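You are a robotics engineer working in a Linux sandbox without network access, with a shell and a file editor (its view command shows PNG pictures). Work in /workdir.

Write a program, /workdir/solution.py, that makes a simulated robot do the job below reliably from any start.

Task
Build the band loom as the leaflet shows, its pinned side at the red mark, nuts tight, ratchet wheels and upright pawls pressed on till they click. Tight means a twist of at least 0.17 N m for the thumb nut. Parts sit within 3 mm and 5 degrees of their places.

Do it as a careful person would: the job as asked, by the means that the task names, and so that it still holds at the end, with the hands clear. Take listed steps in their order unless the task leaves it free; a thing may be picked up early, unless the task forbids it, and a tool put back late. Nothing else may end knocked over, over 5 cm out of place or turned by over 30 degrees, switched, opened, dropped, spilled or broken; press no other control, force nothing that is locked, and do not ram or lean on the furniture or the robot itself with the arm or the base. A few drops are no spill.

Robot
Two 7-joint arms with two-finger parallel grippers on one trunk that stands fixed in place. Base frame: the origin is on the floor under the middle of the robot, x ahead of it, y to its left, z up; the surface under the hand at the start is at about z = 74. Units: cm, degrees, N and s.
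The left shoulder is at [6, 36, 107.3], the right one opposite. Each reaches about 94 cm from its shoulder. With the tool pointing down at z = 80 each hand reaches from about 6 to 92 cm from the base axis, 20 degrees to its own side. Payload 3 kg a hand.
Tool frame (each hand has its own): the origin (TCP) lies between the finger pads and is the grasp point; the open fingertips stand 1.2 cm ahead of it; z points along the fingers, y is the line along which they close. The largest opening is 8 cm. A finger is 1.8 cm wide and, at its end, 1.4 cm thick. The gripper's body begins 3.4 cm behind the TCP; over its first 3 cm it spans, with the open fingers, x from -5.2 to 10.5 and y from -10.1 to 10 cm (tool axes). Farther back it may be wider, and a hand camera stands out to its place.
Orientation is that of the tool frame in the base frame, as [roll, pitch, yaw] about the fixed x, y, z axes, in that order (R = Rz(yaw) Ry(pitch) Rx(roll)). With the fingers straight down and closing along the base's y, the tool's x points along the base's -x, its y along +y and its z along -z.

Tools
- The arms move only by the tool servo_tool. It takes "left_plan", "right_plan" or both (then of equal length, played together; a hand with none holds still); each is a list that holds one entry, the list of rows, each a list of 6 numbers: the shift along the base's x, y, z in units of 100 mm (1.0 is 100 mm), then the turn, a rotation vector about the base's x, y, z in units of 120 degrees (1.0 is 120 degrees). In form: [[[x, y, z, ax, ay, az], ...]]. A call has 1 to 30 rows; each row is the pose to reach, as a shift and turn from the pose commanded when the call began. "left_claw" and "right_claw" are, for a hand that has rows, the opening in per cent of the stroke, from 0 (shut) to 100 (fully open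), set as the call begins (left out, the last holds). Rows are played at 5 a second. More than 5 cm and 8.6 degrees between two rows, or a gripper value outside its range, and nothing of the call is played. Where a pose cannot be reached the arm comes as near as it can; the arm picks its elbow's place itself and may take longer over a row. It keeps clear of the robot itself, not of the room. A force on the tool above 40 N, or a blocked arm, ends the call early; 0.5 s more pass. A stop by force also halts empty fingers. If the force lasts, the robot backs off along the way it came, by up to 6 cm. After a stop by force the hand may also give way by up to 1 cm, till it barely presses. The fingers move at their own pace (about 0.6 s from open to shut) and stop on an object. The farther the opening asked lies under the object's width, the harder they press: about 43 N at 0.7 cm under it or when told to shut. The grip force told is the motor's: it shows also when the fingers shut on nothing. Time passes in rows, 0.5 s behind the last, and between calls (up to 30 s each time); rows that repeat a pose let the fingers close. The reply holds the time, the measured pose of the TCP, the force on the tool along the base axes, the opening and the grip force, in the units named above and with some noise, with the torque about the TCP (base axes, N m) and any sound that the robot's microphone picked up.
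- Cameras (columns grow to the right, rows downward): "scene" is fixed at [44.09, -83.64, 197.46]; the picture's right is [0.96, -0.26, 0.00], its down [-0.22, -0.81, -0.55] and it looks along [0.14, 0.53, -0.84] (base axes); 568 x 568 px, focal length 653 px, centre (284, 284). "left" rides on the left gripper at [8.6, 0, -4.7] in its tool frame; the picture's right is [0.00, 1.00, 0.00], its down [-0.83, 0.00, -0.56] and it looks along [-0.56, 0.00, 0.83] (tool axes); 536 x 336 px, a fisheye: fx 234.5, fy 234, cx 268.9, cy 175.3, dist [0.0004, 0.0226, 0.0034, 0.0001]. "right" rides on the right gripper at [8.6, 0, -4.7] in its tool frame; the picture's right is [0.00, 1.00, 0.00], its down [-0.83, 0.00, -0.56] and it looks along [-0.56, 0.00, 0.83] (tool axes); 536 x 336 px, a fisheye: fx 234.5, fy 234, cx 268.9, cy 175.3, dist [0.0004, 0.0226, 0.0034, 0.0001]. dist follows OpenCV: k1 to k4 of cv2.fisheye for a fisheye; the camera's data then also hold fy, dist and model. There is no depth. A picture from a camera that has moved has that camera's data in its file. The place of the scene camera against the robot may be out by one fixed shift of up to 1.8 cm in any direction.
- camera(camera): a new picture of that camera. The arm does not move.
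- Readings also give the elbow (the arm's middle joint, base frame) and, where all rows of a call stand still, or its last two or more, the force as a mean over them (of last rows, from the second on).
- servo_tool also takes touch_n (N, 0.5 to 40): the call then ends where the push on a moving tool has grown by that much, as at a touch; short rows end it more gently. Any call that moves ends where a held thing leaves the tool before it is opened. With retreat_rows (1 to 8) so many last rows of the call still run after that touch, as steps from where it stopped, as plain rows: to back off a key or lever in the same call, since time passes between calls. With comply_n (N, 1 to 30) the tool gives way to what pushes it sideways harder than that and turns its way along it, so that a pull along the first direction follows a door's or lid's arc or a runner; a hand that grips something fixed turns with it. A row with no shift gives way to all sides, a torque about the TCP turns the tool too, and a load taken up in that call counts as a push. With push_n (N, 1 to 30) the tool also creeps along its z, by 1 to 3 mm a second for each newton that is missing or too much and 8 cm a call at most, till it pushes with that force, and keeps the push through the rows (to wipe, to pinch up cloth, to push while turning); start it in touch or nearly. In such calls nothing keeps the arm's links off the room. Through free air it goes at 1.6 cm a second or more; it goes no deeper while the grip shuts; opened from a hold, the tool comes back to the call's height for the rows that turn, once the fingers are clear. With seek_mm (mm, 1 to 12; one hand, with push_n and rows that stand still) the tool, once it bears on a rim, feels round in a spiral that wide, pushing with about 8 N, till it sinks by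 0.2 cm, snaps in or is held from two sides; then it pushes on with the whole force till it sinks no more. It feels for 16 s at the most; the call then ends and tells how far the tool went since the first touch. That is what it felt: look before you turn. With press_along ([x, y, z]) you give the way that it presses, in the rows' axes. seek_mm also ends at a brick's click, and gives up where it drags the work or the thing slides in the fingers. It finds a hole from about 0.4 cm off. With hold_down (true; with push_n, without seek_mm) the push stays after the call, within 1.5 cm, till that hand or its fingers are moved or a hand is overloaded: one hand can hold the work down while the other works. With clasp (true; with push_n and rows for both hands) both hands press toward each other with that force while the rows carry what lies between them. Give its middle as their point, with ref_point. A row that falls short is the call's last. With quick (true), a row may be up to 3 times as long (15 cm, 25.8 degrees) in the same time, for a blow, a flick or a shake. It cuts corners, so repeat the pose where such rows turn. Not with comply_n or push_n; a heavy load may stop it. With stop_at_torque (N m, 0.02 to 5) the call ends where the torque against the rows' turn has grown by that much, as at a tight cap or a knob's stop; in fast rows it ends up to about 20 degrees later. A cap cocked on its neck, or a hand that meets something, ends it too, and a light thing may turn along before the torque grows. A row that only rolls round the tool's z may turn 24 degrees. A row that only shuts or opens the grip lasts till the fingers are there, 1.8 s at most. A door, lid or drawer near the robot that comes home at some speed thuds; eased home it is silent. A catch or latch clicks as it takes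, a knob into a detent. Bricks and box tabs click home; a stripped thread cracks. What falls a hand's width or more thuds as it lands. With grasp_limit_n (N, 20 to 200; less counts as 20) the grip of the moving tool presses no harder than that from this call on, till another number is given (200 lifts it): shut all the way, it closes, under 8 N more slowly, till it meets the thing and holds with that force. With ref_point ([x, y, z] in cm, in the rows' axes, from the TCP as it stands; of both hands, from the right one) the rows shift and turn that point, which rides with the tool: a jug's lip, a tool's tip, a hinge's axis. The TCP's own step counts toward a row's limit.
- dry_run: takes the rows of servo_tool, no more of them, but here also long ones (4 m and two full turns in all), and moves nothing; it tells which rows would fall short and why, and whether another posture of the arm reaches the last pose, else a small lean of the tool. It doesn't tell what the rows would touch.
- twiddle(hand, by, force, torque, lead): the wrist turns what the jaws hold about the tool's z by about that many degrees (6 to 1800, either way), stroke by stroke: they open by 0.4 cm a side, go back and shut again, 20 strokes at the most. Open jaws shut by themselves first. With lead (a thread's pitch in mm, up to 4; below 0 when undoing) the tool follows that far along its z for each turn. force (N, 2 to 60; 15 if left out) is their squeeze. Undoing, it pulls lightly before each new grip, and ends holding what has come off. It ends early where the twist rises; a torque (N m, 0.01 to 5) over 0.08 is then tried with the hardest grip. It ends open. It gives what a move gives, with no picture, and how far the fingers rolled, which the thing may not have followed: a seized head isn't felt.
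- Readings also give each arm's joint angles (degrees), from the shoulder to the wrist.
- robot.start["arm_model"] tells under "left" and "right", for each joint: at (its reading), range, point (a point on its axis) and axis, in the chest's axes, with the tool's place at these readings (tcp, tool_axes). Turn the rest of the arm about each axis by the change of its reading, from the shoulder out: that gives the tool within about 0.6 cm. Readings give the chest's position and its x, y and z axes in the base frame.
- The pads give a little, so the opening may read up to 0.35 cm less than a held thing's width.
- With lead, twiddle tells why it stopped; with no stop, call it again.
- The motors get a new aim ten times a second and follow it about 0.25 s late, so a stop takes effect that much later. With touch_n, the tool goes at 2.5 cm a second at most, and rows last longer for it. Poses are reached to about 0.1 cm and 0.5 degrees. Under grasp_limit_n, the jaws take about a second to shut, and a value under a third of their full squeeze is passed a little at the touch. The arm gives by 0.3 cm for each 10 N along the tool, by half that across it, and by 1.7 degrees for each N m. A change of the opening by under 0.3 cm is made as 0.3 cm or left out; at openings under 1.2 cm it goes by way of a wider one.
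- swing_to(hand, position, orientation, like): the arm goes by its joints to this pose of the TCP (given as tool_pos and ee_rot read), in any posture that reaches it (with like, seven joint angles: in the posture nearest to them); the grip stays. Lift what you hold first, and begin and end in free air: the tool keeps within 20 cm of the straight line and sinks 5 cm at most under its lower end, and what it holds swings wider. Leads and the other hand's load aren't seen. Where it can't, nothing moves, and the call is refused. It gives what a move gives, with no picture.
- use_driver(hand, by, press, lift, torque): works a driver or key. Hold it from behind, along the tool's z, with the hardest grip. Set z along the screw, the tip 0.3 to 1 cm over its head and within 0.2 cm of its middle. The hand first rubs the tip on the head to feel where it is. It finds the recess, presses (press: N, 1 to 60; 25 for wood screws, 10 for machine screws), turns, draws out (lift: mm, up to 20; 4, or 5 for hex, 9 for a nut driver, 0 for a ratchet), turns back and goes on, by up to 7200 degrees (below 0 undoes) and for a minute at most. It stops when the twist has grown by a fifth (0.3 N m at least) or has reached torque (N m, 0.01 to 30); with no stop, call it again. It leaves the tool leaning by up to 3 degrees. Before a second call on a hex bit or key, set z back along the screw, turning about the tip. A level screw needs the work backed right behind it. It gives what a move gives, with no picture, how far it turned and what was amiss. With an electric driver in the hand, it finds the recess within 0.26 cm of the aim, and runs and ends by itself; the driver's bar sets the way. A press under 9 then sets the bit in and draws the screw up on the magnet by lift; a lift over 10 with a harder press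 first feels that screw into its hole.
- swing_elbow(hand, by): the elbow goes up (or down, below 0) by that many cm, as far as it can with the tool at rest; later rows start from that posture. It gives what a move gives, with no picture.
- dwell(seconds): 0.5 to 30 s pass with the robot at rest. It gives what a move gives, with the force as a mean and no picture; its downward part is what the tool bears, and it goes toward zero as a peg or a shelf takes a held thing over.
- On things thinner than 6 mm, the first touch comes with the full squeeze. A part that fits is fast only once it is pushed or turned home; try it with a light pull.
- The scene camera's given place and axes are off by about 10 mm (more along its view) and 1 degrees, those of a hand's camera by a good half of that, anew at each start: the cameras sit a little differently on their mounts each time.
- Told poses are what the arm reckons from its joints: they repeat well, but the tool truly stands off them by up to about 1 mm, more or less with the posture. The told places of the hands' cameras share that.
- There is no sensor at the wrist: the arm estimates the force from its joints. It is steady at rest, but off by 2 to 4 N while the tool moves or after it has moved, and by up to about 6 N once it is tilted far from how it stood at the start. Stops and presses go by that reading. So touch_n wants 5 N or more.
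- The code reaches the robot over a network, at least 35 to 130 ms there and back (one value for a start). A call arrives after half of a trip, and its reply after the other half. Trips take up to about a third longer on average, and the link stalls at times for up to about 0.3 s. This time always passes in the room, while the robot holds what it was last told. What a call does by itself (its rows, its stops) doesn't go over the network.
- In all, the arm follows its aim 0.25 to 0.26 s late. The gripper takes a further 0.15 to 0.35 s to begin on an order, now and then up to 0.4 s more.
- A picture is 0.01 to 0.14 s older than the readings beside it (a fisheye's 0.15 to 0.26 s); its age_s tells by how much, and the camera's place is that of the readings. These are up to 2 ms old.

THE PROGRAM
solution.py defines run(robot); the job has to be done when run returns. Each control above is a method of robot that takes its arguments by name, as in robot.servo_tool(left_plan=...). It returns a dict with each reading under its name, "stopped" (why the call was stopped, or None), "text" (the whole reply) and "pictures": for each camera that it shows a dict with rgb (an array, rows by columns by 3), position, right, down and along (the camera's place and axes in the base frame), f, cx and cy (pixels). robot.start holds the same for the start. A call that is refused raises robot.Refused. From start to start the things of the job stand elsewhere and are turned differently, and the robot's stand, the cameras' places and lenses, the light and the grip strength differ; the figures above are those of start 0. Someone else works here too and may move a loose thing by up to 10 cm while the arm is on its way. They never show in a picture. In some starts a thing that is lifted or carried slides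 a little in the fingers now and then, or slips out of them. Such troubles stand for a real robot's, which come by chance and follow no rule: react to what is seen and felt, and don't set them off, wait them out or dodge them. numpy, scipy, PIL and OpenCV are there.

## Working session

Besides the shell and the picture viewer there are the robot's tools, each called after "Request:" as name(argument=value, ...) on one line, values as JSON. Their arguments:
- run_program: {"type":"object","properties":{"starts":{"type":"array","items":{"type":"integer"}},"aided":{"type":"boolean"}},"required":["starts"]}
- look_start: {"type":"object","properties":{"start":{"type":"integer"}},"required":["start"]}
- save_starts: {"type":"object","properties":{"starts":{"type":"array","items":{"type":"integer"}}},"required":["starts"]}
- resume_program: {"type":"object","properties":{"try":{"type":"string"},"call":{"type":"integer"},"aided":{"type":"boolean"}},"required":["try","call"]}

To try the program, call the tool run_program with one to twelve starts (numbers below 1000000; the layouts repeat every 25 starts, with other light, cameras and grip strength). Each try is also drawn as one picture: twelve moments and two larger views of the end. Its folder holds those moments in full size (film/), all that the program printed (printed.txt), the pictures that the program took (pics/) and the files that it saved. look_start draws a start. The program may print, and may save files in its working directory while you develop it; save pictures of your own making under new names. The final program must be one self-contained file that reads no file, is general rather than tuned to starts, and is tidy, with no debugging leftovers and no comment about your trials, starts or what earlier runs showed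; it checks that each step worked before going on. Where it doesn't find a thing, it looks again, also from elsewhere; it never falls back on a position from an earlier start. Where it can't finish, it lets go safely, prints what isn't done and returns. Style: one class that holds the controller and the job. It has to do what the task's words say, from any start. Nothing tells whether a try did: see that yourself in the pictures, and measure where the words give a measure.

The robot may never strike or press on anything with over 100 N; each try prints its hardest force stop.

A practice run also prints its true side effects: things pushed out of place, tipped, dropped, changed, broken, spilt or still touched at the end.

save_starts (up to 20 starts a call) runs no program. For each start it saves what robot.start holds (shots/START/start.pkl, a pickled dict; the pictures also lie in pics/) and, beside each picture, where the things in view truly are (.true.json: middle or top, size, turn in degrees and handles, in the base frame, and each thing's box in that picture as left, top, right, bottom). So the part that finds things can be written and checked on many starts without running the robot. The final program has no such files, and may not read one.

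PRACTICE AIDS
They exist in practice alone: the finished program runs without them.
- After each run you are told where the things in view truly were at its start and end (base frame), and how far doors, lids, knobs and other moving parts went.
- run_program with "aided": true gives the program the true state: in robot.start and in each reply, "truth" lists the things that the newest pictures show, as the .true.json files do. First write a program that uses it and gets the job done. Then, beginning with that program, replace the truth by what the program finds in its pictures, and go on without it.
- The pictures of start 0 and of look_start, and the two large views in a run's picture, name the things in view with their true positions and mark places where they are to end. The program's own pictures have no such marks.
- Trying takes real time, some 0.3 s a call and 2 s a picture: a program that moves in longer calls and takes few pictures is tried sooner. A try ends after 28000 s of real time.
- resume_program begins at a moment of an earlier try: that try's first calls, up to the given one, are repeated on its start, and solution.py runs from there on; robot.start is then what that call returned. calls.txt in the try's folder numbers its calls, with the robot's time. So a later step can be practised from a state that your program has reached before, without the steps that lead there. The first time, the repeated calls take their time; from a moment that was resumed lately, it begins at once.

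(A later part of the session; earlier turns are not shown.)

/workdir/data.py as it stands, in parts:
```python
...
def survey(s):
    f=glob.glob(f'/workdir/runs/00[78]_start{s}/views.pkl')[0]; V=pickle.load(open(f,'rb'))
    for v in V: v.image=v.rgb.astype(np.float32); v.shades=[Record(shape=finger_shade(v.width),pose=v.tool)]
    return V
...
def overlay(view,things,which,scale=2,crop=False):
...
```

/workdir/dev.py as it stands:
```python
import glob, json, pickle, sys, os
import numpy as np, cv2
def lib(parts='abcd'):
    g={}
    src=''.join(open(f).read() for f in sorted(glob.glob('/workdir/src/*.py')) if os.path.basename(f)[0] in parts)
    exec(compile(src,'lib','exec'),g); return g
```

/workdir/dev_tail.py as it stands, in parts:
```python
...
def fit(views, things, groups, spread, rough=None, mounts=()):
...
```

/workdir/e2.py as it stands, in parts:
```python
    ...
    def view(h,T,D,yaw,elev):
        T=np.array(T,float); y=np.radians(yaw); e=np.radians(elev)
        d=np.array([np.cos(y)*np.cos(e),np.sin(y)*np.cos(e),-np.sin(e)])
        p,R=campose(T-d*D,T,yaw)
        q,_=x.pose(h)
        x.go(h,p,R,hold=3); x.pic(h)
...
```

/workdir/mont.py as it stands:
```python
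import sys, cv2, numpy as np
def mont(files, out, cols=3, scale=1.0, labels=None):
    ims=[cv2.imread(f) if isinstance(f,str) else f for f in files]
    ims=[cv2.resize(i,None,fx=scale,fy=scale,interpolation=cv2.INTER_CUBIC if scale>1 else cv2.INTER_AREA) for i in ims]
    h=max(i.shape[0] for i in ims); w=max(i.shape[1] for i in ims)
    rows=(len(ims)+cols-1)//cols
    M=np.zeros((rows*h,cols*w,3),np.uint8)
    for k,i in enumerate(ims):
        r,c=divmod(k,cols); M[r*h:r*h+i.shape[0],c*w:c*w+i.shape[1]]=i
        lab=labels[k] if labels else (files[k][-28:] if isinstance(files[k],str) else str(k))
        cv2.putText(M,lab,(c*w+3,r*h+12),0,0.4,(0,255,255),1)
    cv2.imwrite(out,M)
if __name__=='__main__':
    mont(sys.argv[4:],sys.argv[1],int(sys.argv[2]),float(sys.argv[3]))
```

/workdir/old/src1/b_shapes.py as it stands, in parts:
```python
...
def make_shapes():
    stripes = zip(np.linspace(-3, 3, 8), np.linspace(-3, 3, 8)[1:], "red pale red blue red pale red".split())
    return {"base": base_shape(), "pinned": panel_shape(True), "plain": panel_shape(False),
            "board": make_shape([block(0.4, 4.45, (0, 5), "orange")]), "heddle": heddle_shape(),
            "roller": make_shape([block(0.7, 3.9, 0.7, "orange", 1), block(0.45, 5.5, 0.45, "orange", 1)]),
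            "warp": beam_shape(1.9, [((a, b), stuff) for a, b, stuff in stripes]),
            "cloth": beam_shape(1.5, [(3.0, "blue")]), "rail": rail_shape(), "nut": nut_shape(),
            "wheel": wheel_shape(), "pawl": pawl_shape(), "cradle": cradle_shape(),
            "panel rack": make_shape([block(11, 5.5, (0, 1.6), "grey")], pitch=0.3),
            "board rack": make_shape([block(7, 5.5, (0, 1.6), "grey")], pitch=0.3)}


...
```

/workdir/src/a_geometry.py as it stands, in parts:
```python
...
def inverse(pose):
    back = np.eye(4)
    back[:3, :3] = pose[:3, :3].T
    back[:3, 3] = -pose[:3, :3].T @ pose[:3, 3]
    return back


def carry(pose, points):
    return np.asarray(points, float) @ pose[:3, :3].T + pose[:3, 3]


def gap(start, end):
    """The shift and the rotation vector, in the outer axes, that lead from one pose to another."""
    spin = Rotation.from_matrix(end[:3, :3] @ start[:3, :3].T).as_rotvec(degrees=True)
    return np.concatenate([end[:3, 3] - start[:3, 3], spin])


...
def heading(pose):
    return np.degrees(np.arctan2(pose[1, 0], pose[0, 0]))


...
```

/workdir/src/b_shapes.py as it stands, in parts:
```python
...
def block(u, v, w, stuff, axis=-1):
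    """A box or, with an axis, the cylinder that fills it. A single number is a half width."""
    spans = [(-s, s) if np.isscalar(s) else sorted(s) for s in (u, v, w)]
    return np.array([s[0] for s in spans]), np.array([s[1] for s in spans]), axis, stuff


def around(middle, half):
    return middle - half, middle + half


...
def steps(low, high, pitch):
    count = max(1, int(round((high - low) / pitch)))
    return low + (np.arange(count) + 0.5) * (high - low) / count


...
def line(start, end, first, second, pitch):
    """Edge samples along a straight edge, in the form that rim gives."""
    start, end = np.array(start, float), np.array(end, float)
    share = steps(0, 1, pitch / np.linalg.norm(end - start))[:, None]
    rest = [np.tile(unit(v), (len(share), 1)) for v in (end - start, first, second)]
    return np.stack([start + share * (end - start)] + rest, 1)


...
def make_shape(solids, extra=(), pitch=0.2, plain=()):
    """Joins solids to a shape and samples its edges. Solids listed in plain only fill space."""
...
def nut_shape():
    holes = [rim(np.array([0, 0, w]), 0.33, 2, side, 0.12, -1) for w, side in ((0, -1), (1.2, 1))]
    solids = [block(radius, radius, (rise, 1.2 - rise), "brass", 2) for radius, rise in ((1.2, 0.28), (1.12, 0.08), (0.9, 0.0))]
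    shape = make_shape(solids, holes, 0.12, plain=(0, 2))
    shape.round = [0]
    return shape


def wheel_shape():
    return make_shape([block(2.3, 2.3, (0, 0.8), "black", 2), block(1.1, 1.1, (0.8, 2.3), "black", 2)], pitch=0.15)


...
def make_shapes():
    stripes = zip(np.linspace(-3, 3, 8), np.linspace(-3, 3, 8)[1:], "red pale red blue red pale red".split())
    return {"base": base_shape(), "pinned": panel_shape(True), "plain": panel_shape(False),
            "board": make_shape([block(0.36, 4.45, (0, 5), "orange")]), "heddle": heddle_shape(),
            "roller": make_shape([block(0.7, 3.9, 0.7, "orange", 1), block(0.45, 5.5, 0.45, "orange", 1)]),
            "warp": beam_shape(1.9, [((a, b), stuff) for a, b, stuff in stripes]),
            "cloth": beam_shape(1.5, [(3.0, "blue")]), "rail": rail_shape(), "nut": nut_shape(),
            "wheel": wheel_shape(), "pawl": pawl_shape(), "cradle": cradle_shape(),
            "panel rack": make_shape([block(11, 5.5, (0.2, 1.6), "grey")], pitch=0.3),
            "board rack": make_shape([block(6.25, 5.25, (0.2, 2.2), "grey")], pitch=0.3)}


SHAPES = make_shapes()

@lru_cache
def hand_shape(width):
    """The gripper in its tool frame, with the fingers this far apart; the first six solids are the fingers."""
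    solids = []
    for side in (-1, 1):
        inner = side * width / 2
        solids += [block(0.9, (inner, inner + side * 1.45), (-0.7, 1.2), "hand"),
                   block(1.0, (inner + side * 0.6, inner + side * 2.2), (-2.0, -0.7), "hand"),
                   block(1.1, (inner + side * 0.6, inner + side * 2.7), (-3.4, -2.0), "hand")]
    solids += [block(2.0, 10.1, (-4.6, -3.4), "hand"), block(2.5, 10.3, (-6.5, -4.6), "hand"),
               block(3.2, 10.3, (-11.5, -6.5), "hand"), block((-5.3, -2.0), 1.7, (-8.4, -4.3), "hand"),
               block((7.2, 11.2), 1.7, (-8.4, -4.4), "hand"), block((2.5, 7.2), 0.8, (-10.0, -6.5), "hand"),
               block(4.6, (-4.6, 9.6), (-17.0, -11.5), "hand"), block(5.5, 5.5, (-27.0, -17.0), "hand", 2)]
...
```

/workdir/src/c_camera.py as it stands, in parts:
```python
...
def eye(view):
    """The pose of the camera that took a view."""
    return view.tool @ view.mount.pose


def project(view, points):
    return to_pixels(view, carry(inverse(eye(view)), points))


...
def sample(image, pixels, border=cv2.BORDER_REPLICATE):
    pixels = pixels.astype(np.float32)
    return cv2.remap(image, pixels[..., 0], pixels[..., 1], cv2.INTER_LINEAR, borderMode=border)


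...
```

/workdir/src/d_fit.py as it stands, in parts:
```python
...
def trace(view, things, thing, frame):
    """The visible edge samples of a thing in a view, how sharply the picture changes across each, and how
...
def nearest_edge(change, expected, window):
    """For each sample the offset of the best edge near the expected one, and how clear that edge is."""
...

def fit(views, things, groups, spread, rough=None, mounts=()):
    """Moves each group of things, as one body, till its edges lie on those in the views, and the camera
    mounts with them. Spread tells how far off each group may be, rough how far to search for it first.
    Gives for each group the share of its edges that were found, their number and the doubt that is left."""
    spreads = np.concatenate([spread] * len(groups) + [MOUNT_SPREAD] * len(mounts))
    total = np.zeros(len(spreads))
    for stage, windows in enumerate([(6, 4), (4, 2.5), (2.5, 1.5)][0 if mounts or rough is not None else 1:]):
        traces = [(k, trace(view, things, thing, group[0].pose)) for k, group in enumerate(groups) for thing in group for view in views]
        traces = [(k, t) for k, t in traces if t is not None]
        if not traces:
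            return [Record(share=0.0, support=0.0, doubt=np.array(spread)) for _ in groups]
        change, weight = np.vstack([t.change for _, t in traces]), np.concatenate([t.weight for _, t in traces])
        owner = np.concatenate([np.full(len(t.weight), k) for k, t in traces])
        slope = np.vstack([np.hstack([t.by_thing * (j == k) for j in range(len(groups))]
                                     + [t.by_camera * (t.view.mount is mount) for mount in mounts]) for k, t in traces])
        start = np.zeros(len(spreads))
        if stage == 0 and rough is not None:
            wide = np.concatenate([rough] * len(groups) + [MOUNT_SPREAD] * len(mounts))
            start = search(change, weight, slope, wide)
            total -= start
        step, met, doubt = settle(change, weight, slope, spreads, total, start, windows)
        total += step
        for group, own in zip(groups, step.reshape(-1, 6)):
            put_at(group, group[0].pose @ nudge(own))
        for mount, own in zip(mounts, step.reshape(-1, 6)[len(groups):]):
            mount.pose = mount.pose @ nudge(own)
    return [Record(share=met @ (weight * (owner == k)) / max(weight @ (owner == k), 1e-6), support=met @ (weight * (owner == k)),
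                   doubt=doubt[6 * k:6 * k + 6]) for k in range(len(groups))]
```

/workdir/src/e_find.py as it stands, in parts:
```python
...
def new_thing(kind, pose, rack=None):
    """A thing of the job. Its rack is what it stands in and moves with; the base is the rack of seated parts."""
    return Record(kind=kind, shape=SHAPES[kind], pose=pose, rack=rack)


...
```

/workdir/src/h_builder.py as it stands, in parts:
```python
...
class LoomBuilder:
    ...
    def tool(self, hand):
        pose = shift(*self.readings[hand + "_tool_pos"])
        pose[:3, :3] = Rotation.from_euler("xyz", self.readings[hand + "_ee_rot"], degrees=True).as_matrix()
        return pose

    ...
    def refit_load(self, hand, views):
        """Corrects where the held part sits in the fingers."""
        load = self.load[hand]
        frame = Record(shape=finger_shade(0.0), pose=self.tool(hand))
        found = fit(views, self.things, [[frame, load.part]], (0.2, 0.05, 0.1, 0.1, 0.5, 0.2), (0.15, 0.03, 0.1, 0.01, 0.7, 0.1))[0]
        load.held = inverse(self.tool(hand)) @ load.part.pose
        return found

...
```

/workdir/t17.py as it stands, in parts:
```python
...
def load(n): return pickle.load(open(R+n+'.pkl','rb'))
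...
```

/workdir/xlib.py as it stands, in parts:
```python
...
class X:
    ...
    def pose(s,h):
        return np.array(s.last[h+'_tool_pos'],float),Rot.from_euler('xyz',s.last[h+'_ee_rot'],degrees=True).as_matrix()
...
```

View /workdir/v/m.png

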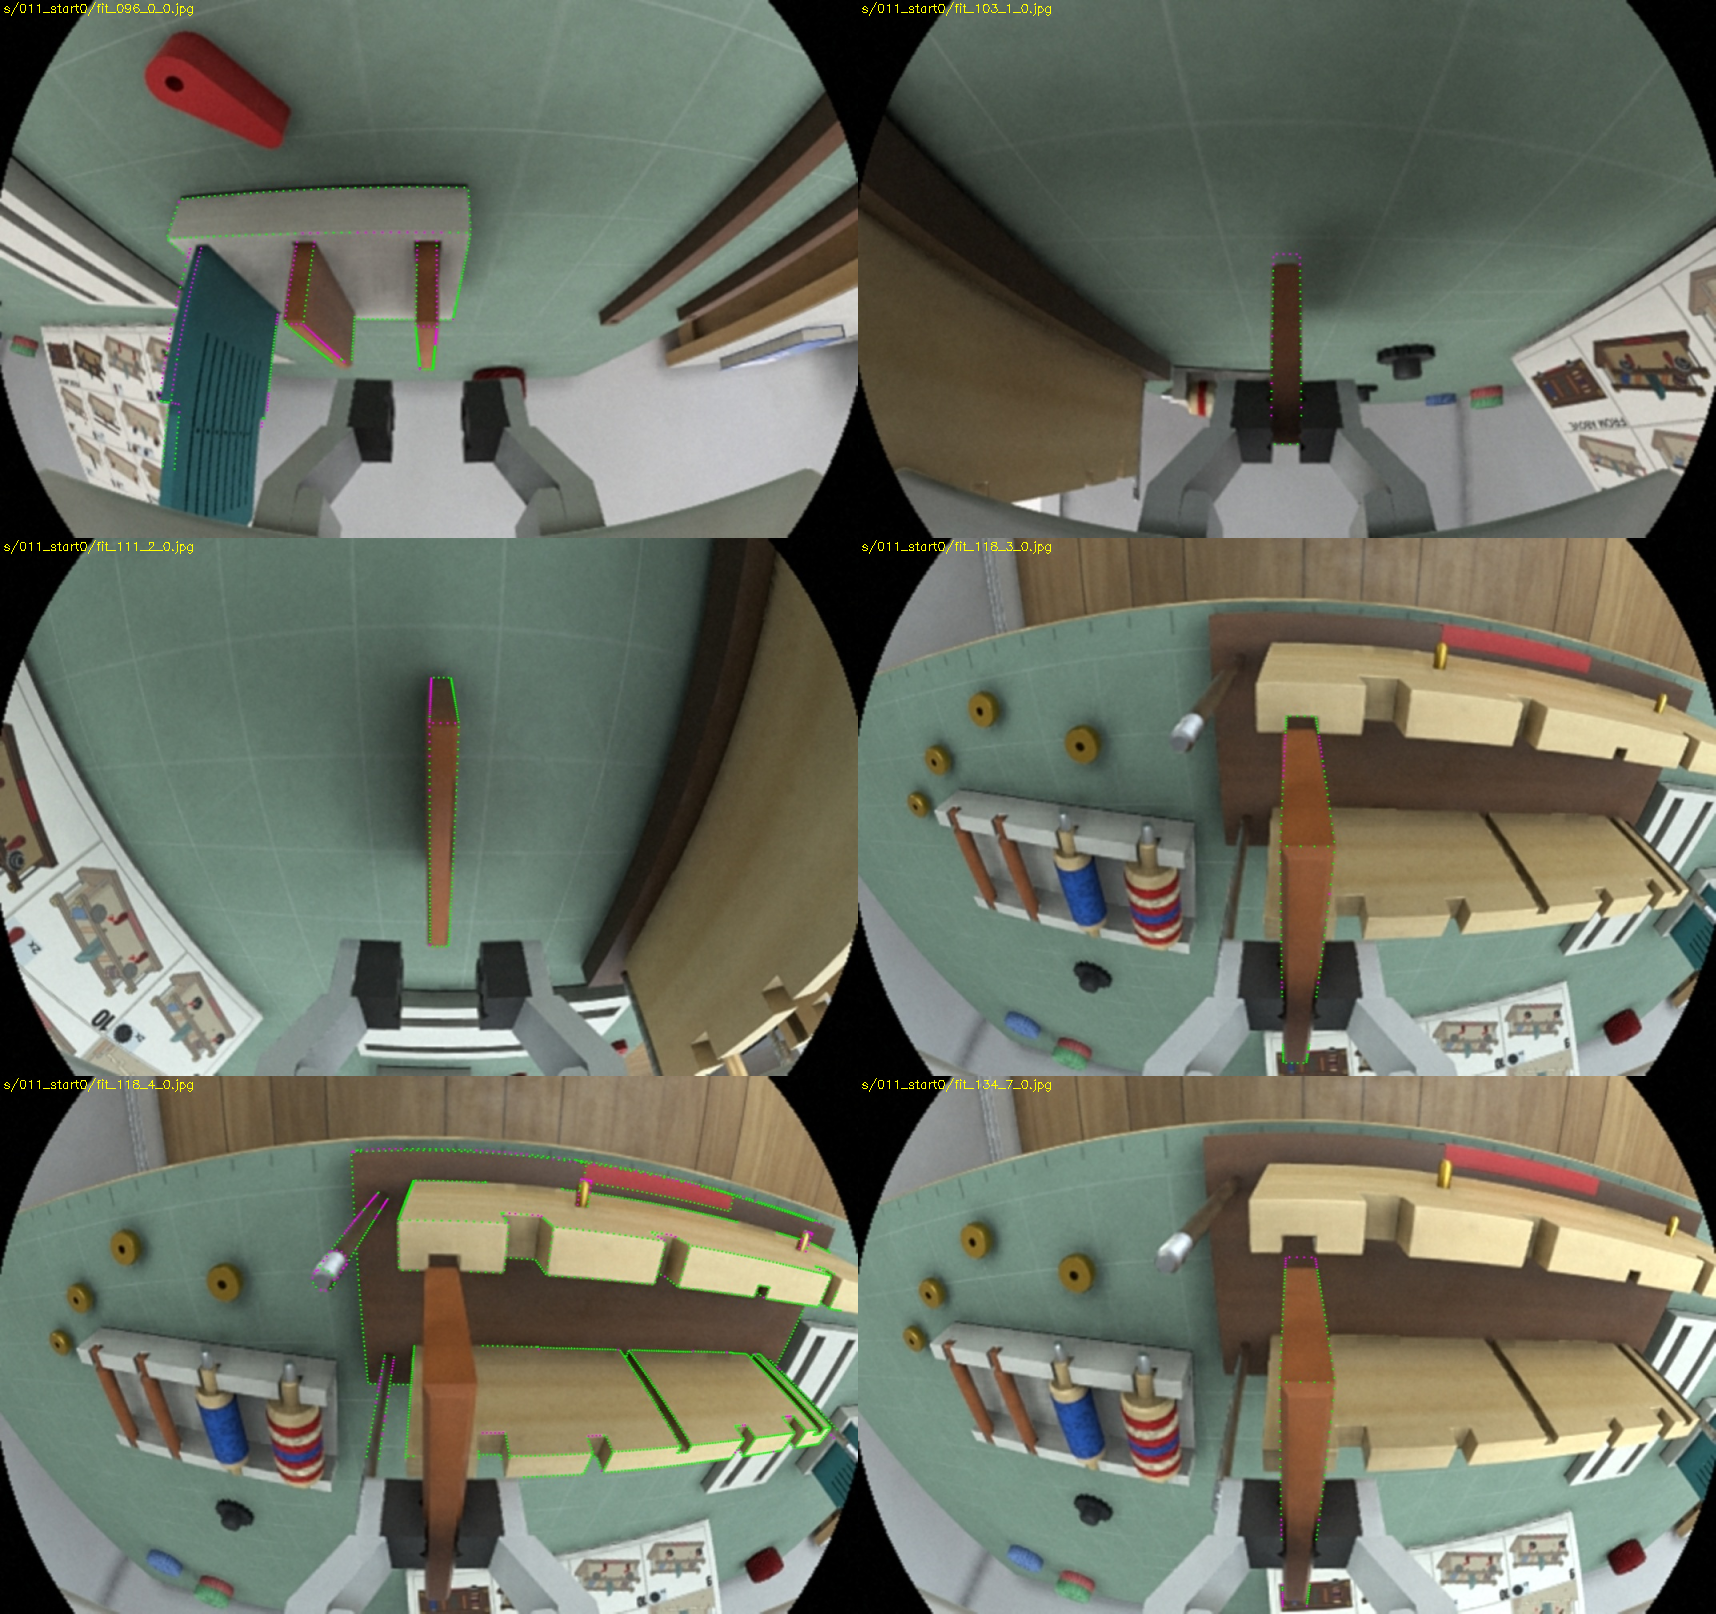

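```bash
cd /workdir && python3 - <<'E'
import json
seen={}
for c in ('scene','left','right'):
    for t in json.load(open(f'/workdir/shots/0/pics/000_{c}.true.json'))['things']: seen[t['name']]=t['size']
print(seen)
E
cat > t18.py <<'E'
from data import *
FLAT=(1,1,.05,.1,.1,3)
SC=pickle.load(open('scenes.pkl','rb')); out={}
for s in [int(a) for a in sys.argv[2:]]:
    V=survey(s); things=[new_thing(k,p) for k,p in SC[s]['things']]
    mounts=[V[0].mount,V[1].mount]
    for m in mounts:
        p=things[0].pose.copy()
        fit([v for v in V if v.mount is m],things,[things[:1]],(.02,.02,.02,.02,.02,.02),(.01,.01,.01,.01,.01,.01),[m]); things[0].pose=p
    for i in range(2): o=fit(V,things,[[t] for t in things],FLAT,None,mounts)
    out[s]=[m.pose for m in mounts]; print(s,'%.2f'%o[0].share,[m.pose[:3,3].round(2).tolist() for m in mounts],flush=True)
pickle.dump(out,open(sys.argv[1],'wb'))
E
(python3 t18.py m1.pkl 0 1 2 3 6 10 11 & python3 t18.py m2.pkl 13 16 17 18 19 22; wait)
cat > t19.py <<'E'
from data import *
M={**pickle.load(open('m1.pkl','rb')),**pickle.load(open('m2.pkl','rb'))}
ims=[]; acc=0
y,z=np.meshgrid(np.arange(-7.5,7.5,.0125),np.arange(1.8,-3.0,-.0125))
for s in M:
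    V=survey(s)
    for k in (0,1):
        v=V[k]; v.mount.pose=M[s][k]
        P=np.stack([np.full_like(y,.88),y,z],-1)
        im=sample(v.image,project(v,carry(v.tool,P))); acc=acc+im/26
        if len(ims)<2: ims.append(im)
out=np.vstack(ims+[acc])[:,:,::-1].astype(np.uint8).copy()
for k in range(3):
    for yy in np.arange(-7,7.1,1): cv2.line(out,(int((yy+7.5)/.0125),k*384),(int((yy+7.5)/.0125),k*384+384),(0,255,255),1) if abs(yy) in (4,) else None
    for zz in (1.2,0,-1,-2): cv2.line(out,(0,k*384+int((1.8-zz)/.0125)),(1200,k*384+int((1.8-zz)/.0125)),(0,255,255),1)
cv2.imwrite('v/m.png',out)
E
python3 t19.py
```

```text
{'loom base': [33.0, 14.0, 13.0], 'pinned side panel': [27.0, 9.9, 2.6], 'plain side panel': [27.0, 1.5, 9.9], 'end board': [0.8, 8.9, 5.0], 'rigid heddle': [0.6, 8.9, 15.6], 'warp beam': [3.8, 3.8, 12.5], 'guide roller': [1.4, 1.4, 11.0], 'top rail': [32.4, 1.5, 1.2], 'cloth beam': [3.0, 3.0, 12.5], 'ratchet wheel': [4.8, 4.8, 2.3], 'pawl': [1.8, 4.5, 1.2]}
0 0.94 [[8.23, 0.04, -5.47], [7.92, -0.2, -4.33]]
13 0.93 [[8.67, -0.38, -5.23], [8.14, 0.08, -5.28]]
1 0.92 [[8.8, 0.8, -4.75], [8.82, 0.14, -4.74]]
16 0.91 [[8.74, -0.24, -4.54], [8.2, 0.7, -4.91]]
2 0.88 [[9.3, 0.11, -5.48], [7.32, 0.41, -3.49]]
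17 0.91 [[8.72, -0.59, -4.24], [8.88, 0.29, -5.73]]
3 0.94 [[8.61, 0.38, -4.07], [9.75, 0.36, -5.68]]
18 0.94 [[8.7, -0.15, -5.3], [8.57, -0.34, -5.14]]
19 0.94 [[8.1, -0.49, -4.94], [8.38, -0.34, -5.22]]
6 0.92 [[9.02, 0.14, -5.25], [9.09, -0.37, -5.26]]
22 0.85 [[9.04, -0.02, -4.72], [8.65, -0.0, -3.98]]
10 0.94 [[8.59, -0.14, -4.71], [8.06, -0.01, -4.64]]
11 0.89 [[9.32, 0.17, -5.99], [8.91, 0.16, -4.9]]
```

View /workdir/v/m.png

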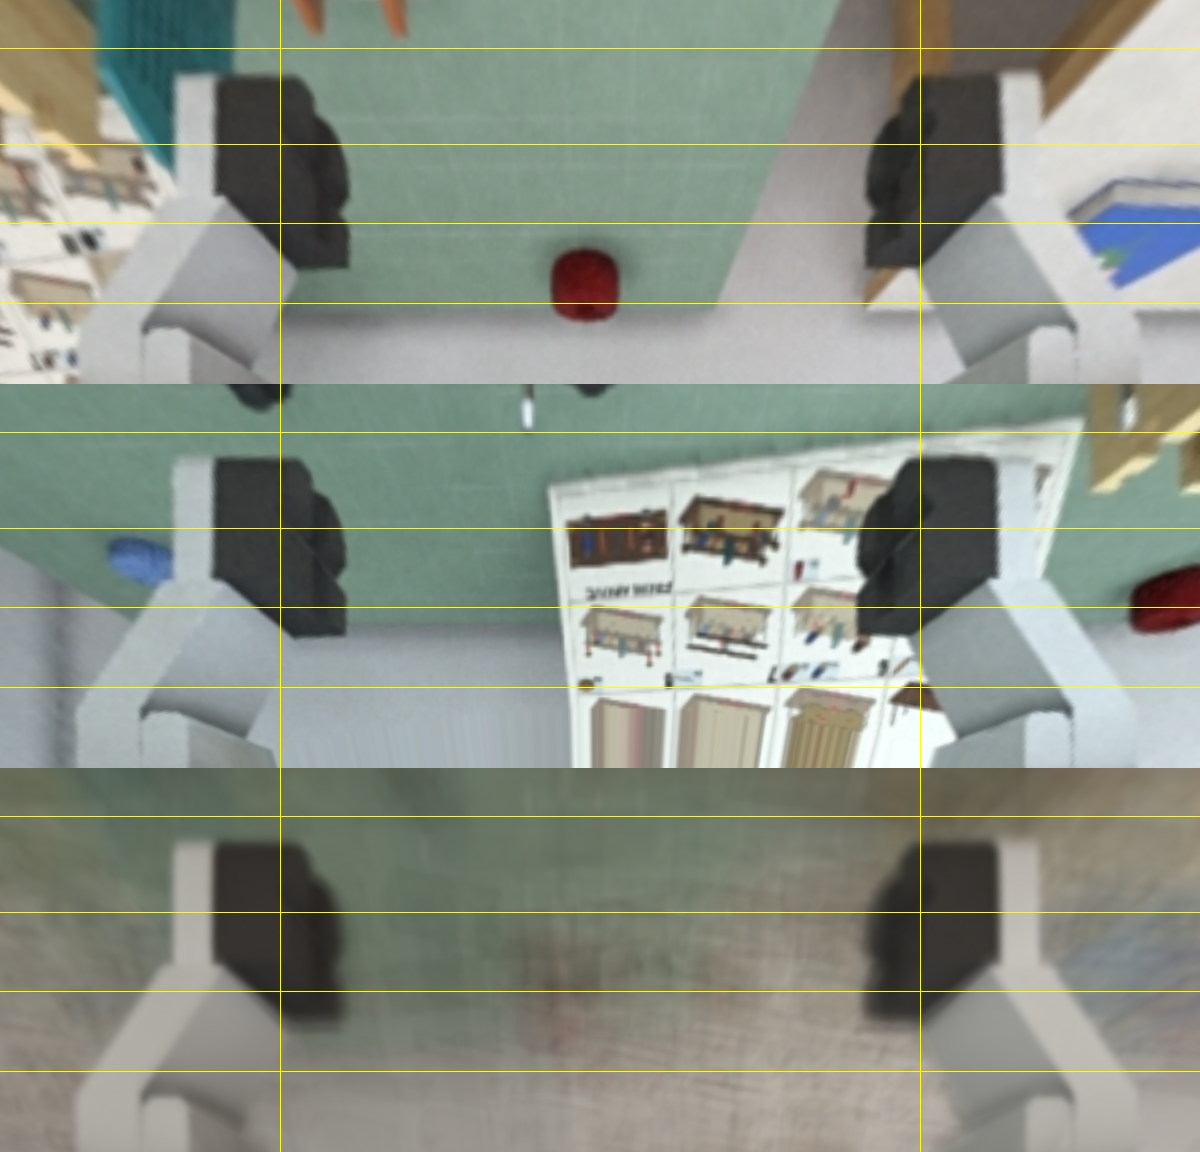

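```bash
cd /workdir && python3 - <<'E'
s=open('src/b_shapes.py').read()
a=s.index('@lru_cache\ndef finger_shade')
s=s[:a]+'''@lru_cache
def finger_shade(width):
    """What the hand's own camera sees of the hand, with the clear edges of the fingertips."""
    solids, edges = [block(2.2, 10.1, (-6.0, -3.2), "hand")], []
    for side in (-1, 1):
        pad, back, outer = (side * (width / 2 + thick) for thick in (0.0, 0.91, 1.4))
        solids += [block(0.88, (pad, outer), (-0.8, 0.88), "hand"),
                   block(1.1, (pad + side * 0.4, pad + side * 2.7), (-3.4, -0.7), "hand")]
        edges += [line((0.88, y, -0.45), (0.88, y, 0.75), (1, 0, 0), (0, side, 0), 0.12) for y in (back, outer)]
        edges += [line((0.88, pad + side * 0.15, 0.88), (0.88, outer - side * 0.1, 0.88), (1, 0, 0), (0, 0, 1), 0.12)]
    return make_shape(solids, edges, 0.12, plain=range(len(solids)))
'''
s=s.replace('block(0.36, 4.45, (0, 5), "orange")','block(0.4, 4.45, (0, 5), "orange")')
open('src/b_shapes.py','w').write(s)
s=open('src/d_fit.py').read()
s=s.replace('''def fit(views, things, groups, spread, rough=None, mounts=()):
    """Moves each group of things, as one body, till its edges lie on those in the views, and the camera
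    mounts with them. Spread tells how far off each group may be, rough how far to search for it first.
''','''def fit(views, things, groups, spread, rough=None, mounts=()):
    """Moves each group of things, as one body, till its edges lie on those in the views. Spread tells how far
    off each group may be, rough how far to search for it first. Camera mounts that are given are corrected
    too; once no search is needed, the fingertips in the pictures help with that.
''')
s=s.replace('''        traces = [(k, t) for k, t in traces if t is not None]
''','''        if mounts and rough is None:
            traces += [(-1, trace(view, [], view.shades[0], view.tool)) for view in views]
        traces = [(k, t) for k, t in traces if t is not None]
''')
open('src/d_fit.py','w').write(s)
s=open('src/h_builder.py').read()
s=s.replace('frame = Record(shape=finger_shade(0.0), pose=self.tool(hand))','frame = Record(shape=hand_shape(0.0), pose=self.tool(hand))')
open('src/h_builder.py','w').write(s)
E
(python3 t18.py m1.pkl 0 1 2 3 6 10 11 & python3 t18.py m2.pkl 13 16 17 18 19 22; wait) | head -4; python3 t19.py; python3 -c "
import cv2; im=cv2.imread('/workdir/v/m.png'); cv2.imwrite('/workdir/v/m.png',im[768:])"
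```

```text
0 0.94 [[8.22, -0.07, -5.45], [7.93, -0.27, -4.34]]
13 0.93 [[8.65, -0.42, -5.21], [8.15, -0.01, -5.28]]
1 0.92 [[8.76, 0.74, -4.73], [8.8, 0.05, -4.74]]
16 0.91 [[8.73, -0.29, -4.55], [8.21, 0.58, -4.9]]Traceback (most recent call last):
  File "/workdir/t18.py", line 11, in <module>
    out[s]=[m.pose for m in mounts]; print(s,'%.2f'%o[0].share,[m.pose[:3,3].round(2).tolist() for m in mounts],flush=True)
                                     ~~~~~^^^^^^^^^^^^^^^^^^^^^^^^^^^^^^^^^^^^^^^^^^^^^^^^^^^^^^^^^^^^^^^^^^^^^^^^^^^^^^^^^
BrokenPipeError: [Errno 32] Broken pipe
Exception ignored on flushing sys.stdout:
BrokenPipeError: [Errno 32] Broken pipe
Traceback (most recent call last):
  File "/workdir/t18.py", line 11, in <module>
    out[s]=[m.pose for m in mounts]; print(s,'%.2f'%o[0].share,[m.pose[:3,3].round(2).tolist() for m in mounts],flush=True)
                                     ~~~~~^^^^^^^^^^^^^^^^^^^^^^^^^^^^^^^^^^^^^^^^^^^^^^^^^^^^^^^^^^^^^^^^^^^^^^^^^^^^^^^^^
BrokenPipeError: [Errno 32] Broken pipe
Exception ignored on flushing sys.stdout:
BrokenPipeError: [Errno 32] Broken pipe
```

View /workdir/v/m.png

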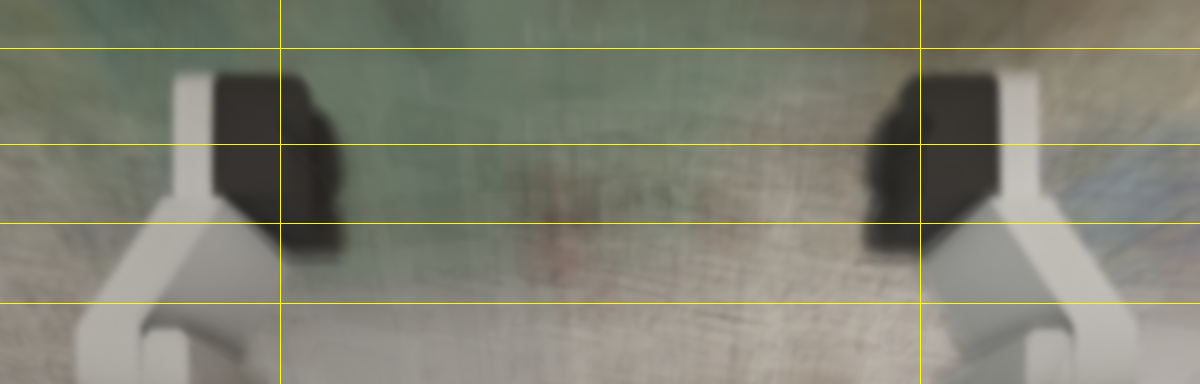

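```bash
cd /workdir && (python3 t18.py m1.pkl 0 1 2 3 6 10 11 >/dev/null & python3 t18.py m2.pkl 13 16 17 18 19 22 >/dev/null; wait)
cat >> data.py <<'E'

def saved(name,start=0):
    V,T,Gs,sp,ro=pickle.load(open('/workdir/runs/'+name+'.pkl','rb'))
    for t in T: t.shape=SHAPES[t.kind]
    for g in Gs:
        if not hasattr(g[0],'kind'): g[0].shape=hand_shape(0.0)
    return V,T,Gs,sp,ro
def remount(V,start=0):
    M={**pickle.load(open('m1.pkl','rb')),**pickle.load(open('m2.pkl','rb'))}[start]
    for v in V: v.mount.pose=min(M,key=lambda m:np.linalg.norm(gap(m,v.mount.pose)[:3]))
E
cat > t20.py <<'E'
from data import *
ims=[]
for n in ('009_start0/fit_017_2','009_start0/fit_024_3','009_start0/fit_044_6','009_start0/fit_050_7','009_start0/fit_074_11','009_start0/fit_086_14','011_start0/fit_103_1','011_start0/fit_111_2','011_start0/fit_118_3','011_start0/fit_118_4'):
    V,T,Gs,sp,ro=saved(n); remount(V); p=Gs[0][0].pose.copy()
    o=fit(V,T,Gs,sp,ro)[0]; print(n,Gs[0][-1].kind,'%.2f'%o.share,gap(np.eye(4),inverse(p)@Gs[0][0].pose).round(2))
    if 'fit_118_4' in n:
        fit(V,T,[[t] for t in Gs[0]],(.1,.1,.05,.1,.1,.3)); im=overlay(V[0],T,Gs[0],4)[250:1000,820:2100]
    if 'fit_050' in n or 'fit_044' in n: ims.append(cv2.resize(overlay(V[0],T,Gs[0][-1:],8,True),(640,640)))
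cv2.imwrite('v/m.png',np.vstack([im,np.hstack(ims)]))
E
python3 t20.py
```

```text
009_start0/fit_017_2 rail 1.00 [-0.14  0.06 -0.06  0.01  0.02 -0.05]
009_start0/fit_024_3 rail 0.96 [-0.05  0.01 -0.03 -0.    0.22 -0.06]
009_start0/fit_044_6 nut 0.60 [0.04 0.19 0.   0.   0.01 1.99]
009_start0/fit_050_7 nut 0.59 [-0.12  0.   -0.08  0.   -1.68  0.02]
009_start0/fit_074_11 pinned 0.92 [ 0.02  0.04  0.02 -0.01 -0.05  0.02]
009_start0/fit_086_14 plain 0.98 [-0.02  0.02  0.01 -0.   -0.28 -0.06]
011_start0/fit_103_1 board 1.00 [-0.1   0.02  0.03  0.    0.24  0.04]
011_start0/fit_111_2 board 0.91 [ 0.01 -0.43 -0.01  0.01  0.    0.46]
011_start0/fit_118_3 board 0.89 [ 0.09  0.02 -0.12  0.03 -1.27 -0.13]
011_start0/fit_118_4 plain 0.92 [-0.06  0.07  0.13  0.12  0.07 -0.13]
```

View /workdir/v/m.png

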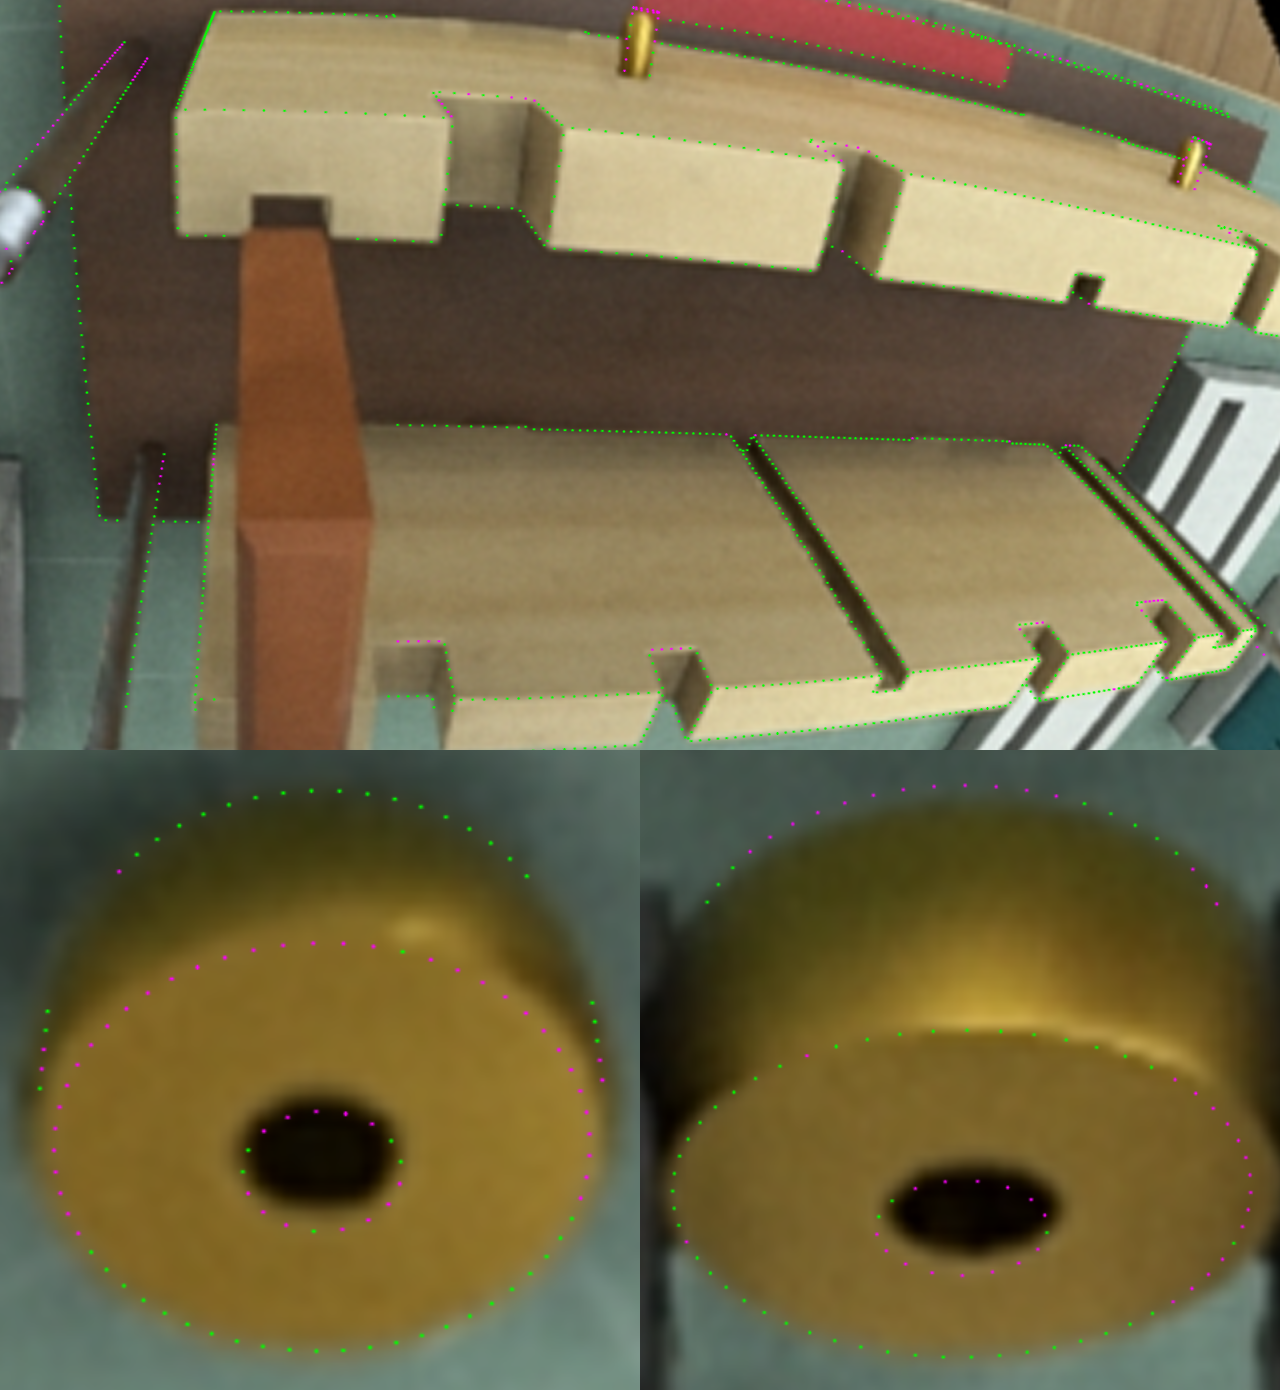

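```bash
cd /workdir && cat > scan.py <<'E'
from data import *
SRC=open('src/b_shapes.py').read()
def shapes_with(subs):
    s=SRC
    for a,b in subs:
        assert a in s,a
        s=s.replace(a,b)
    g=dict(G); exec(s,g); return g['SHAPES']
def score(names,subs,kinds,start=None,each=False,spread=None):
    S=shapes_with(subs); tot=n=0; steps=[]
    for name in names:
        V,T,Gs,sp,ro=saved(name)
        if start is not None: remount(V,start)
        for t in T: t.shape=S[t.kind]
        p=Gs[0][0].pose.copy()
        fit(V,T,Gs,spread or sp,ro)
        if each: fit(V,T,[[t] for t in Gs[0]],(.1,.1,.05,.1,.1,.3))
        steps.append(gap(np.eye(4),inverse(p)@Gs[0][0].pose).round(2).tolist())
        for t in Gs[0]:
            if getattr(t,'kind','') in kinds:
                for v in V:
                    tr=trace(v,T,t,t.pose)
                    if tr is None: continue
                    f,c=nearest_edge(tr.change,np.zeros(len(tr.weight)),2.5); tot+=(tr.weight*c*np.exp(-f**2/2/.4**2)).sum(); n+=tr.weight.sum()
    return round(tot/n,3),steps
E
python3 - <<'E'
s=open('/workdir/src/b_shapes.py').read()
a=s.index('    solids = [block(radius, radius, (rise'); b=s.index('def wheel_shape')
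s=s[:a]+'''    return make_shape([block(1.2, 1.2, (0.3, 1.2), "brass", 2), block(0.7, 0.7, (0, 0.3), "brass", 2)], holes, 0.12, plain=(1,))


'''+s[b:]
open('/workdir/src/b_shapes.py','w').write(s)
E
cat > t21.py <<'E'
from scan import *
N=['009_start0/fit_044_6','009_start0/fit_050_7']
for w in (.1,.2,.25,.3,.35,.4): print('nut low',w,score(N,[('(0.3, 1.2), "brass"','(%f, 1.2), "brass"'%w)],['nut'],0))
for r in (.28,.3,.35): print('nut hole',r,score(N,[('0.33, 2, side','%f, 2, side'%r)],['nut'],0)[0])
N=['011_start0/fit_118_4','009_start0/fit_086_15','011_start0/fit_126_6']
P=['pinned','plain']
print('beam notch',[(d,score(N,[('0.65, 1.4)','0.65, %f)'%d)],P,0,True)[0]) for d in (1.15,1.2,1.25,1.3,1.4)])
print('roller notch',[(d,score(N,[('0.5, 1.05)','0.5, %f)'%d)],P,0,True)[0]) for d in (.85,.9,.95,1.0)])
print('pin len',[(d,score(N,[('(-1.85, -0.75)','(%f, -0.75)'%d)],['pinned'],0,True)[0]) for d in (-1.6,-1.7,-1.75,-1.85,-1.95)])
print('pin w',[(d,score(N,[('PANEL_TOP - 3.8','PANEL_TOP - %f'%d)],['pinned'],0,True)[0]) for d in (3.6,3.7,3.8,3.9,4.0)])
N=['009_start0/fit_058_8','009_start0/fit_065_9']
print('stud r',[(d,score(N,[('around(u, 0.28), around(v, 0.28)','around(u, %f), around(v, %f)'%(d,d))],['base'],0)[0]) for d in (.25,.28,.3,.33)])
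print('tip r',[(d,score(N,[('around(u, 0.26), around(v, 0.26)','around(u, %f), around(v, %f)'%(d,d))],['base'],0)[0]) for d in (.24,.26,.28,.3)])
E
python3 t21.py | sed 's/np.float64//g'
```

```text
nut low 0.1 ((0.539), [[-0.0, 0.1, -0.03, 0.0, 0.0, 0.26], [-0.3, 0.05, 0.1, -0.0, -0.16, -0.06]])
nut low 0.2 ((0.561), [[0.0, 0.12, -0.03, 0.01, -0.0, 0.6], [-0.37, 0.05, 0.13, 0.0, -0.11, 0.1]])
nut low 0.25 ((0.646), [[0.03, 0.14, -0.03, 0.01, 0.01, 0.61], [-0.22, 0.05, 0.05, 0.0, 0.56, -0.04]])
nut low 0.3 ((0.67), [[0.02, 0.14, -0.03, 0.01, 0.01, 0.71], [-0.04, 0.04, -0.06, -0.0, 1.3, 0.02]])
nut low 0.35 ((0.613), [[0.0, 0.12, -0.03, -0.01, 0.0, 2.12], [0.12, 0.04, -0.15, -0.01, 1.9, -0.02]])
nut low 0.4 ((0.546), [[-0.0, 0.09, -0.03, -0.01, 0.0, -1.36], [0.07, 0.03, -0.12, -0.01, 1.77, -0.05]])
nut hole 0.28 0.583
nut hole 0.3 0.624
nut hole 0.35 0.605
beam notch [(1.15, (0.667)), (1.2, (0.666)), (1.25, (0.667)), (1.3, (0.669)), (1.4, (0.67))]
roller notch [(0.85, (0.667)), (0.9, (0.668)), (0.95, (0.666)), (1.0, (0.666))]
pin len [(-1.6, (0.711)), (-1.7, (0.711)), (-1.75, (0.71)), (-1.85, (0.702)), (-1.95, (0.694))]
pin w [(3.6, (0.7)), (3.7, (0.702)), (3.8, (0.702)), (3.9, (0.706)), (4.0, (0.71))]
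stud r [(0.25, (0.606)), (0.28, (0.624)), (0.3, (0.625)), (0.33, (0.604))]
tip r [(0.24, (0.627)), (0.26, (0.624)), (0.28, (0.628)), (0.3, (0.621))]
```

```bash
cd /workdir && cat > t21.py <<'E'
from data import *
for n in ('118_4','126_6','134_8'):
    V,T,Gs,sp,ro=saved('011_start0/fit_'+n); v=V[0]; b=Gs[0][0]
    print(n,'view',v.tool[:3,3].round(2),gap(v.shades[0].pose,v.tool).round(2),'base',b.pose[:3,3].round(2),round(heading(b.pose),2))
    o=fit(V,T,Gs,(1,1,.3,.5,.5,2),(.4,.4,.1,.1,.1,1))[0]; print('   ',round(o.share,2),b.pose[:3,3].round(2),round(heading(b.pose),2))
st,_=pickle.load(open('runs/011_start0/ck_fail.pkl','rb')); print(st['base'].pose.round(3)); print(st['aim']['right'].round(3),st['readings']['right_tool_pos'],st['readings']['right_ee_rot'],st['readings']['text'][-400:])
E
python3 t21.py; grep -n "13[0-9] " runs/011_start0/calls.txt
```

```text
118_4 view [ 59.69 -22.19  90.33] [-0.02  0.02  0.   -0.    0.02 -0.  ] base [ 59.73 -10.01  73.94] -90.15
    0.92 [59.84 -9.93 74.06] -90.31
126_6 view [ 60.04 -22.14  90.05] [-0.04  0.03 -0.01  0.01 -0.03  0.02] base [59.84 -9.93 74.06] -90.31
    0.93 [59.83 -9.92 74.06] -90.25
134_8 view [ 60.24 -22.11  90.01] [-0.04  0.02 -0.01 -0.03  0.01 -0.04] base [59.83 -9.92 74.06] -90.25
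    0.4 [59.84 -9.86 74.1 ] -89.33
[[ 1.3000e-02  1.1380e+00 -3.9000e-02  5.9795e+01]
 [-9.5600e-01 -4.0000e-03  9.0000e-03 -9.9370e+00]
 [-9.0000e-03 -3.9000e-02  9.4500e-01  7.4122e+01]
 [ 0.0000e+00  0.0000e+00  0.0000e+00  1.0000e+00]]
[[-1.0000e+00 -4.0000e-03 -2.7000e-02  5.9806e+01]
 [-4.0000e-03  1.0000e+00  0.0000e+00 -2.1601e+01]
 [ 2.7000e-02  0.0000e+00 -1.0000e+00  8.9007e+01]
 [ 0.0000e+00  0.0000e+00  0.0000e+00  1.0000e+00]] [59.79, -21.56, 89.29] [-179.8, -1.4, -179.6] ]
right_mean force: [0.12, -0.01, 6.9]
right_wrist_torque: [0.34, -0.02, 0.12]
right_width: 0.73
right_grasp_force: 42.7
right_joint angles: [18.6, 17.0, -3.6, 124.6, 1.9, 40.0, 13.3]
right_elbow: [22.39, -31.01, 135.09]
right joints allow a turn about the tool's z of: [110.0, -260.0]
chest position: [-0.0, -0.0, 107.32]
chest axes: [[1.0, 0.0, 0.0002], [0.0, 1.0, -0.0001], [-0.0002, 0.0001, 1.0]]
130:130 268.4 s servo_tool
131:131 269.8 s servo_tool
132:132 271.0 s servo_tool
133:133 272.1 s dwell
134:134 272.2 s camera
135:135 274.0 s servo_tool
136:136 275.6 s servo_tool
137:137 277.1 s servo_tool
138:138 278.8 s servo_tool
139:139 280.0 s servo_tool
```

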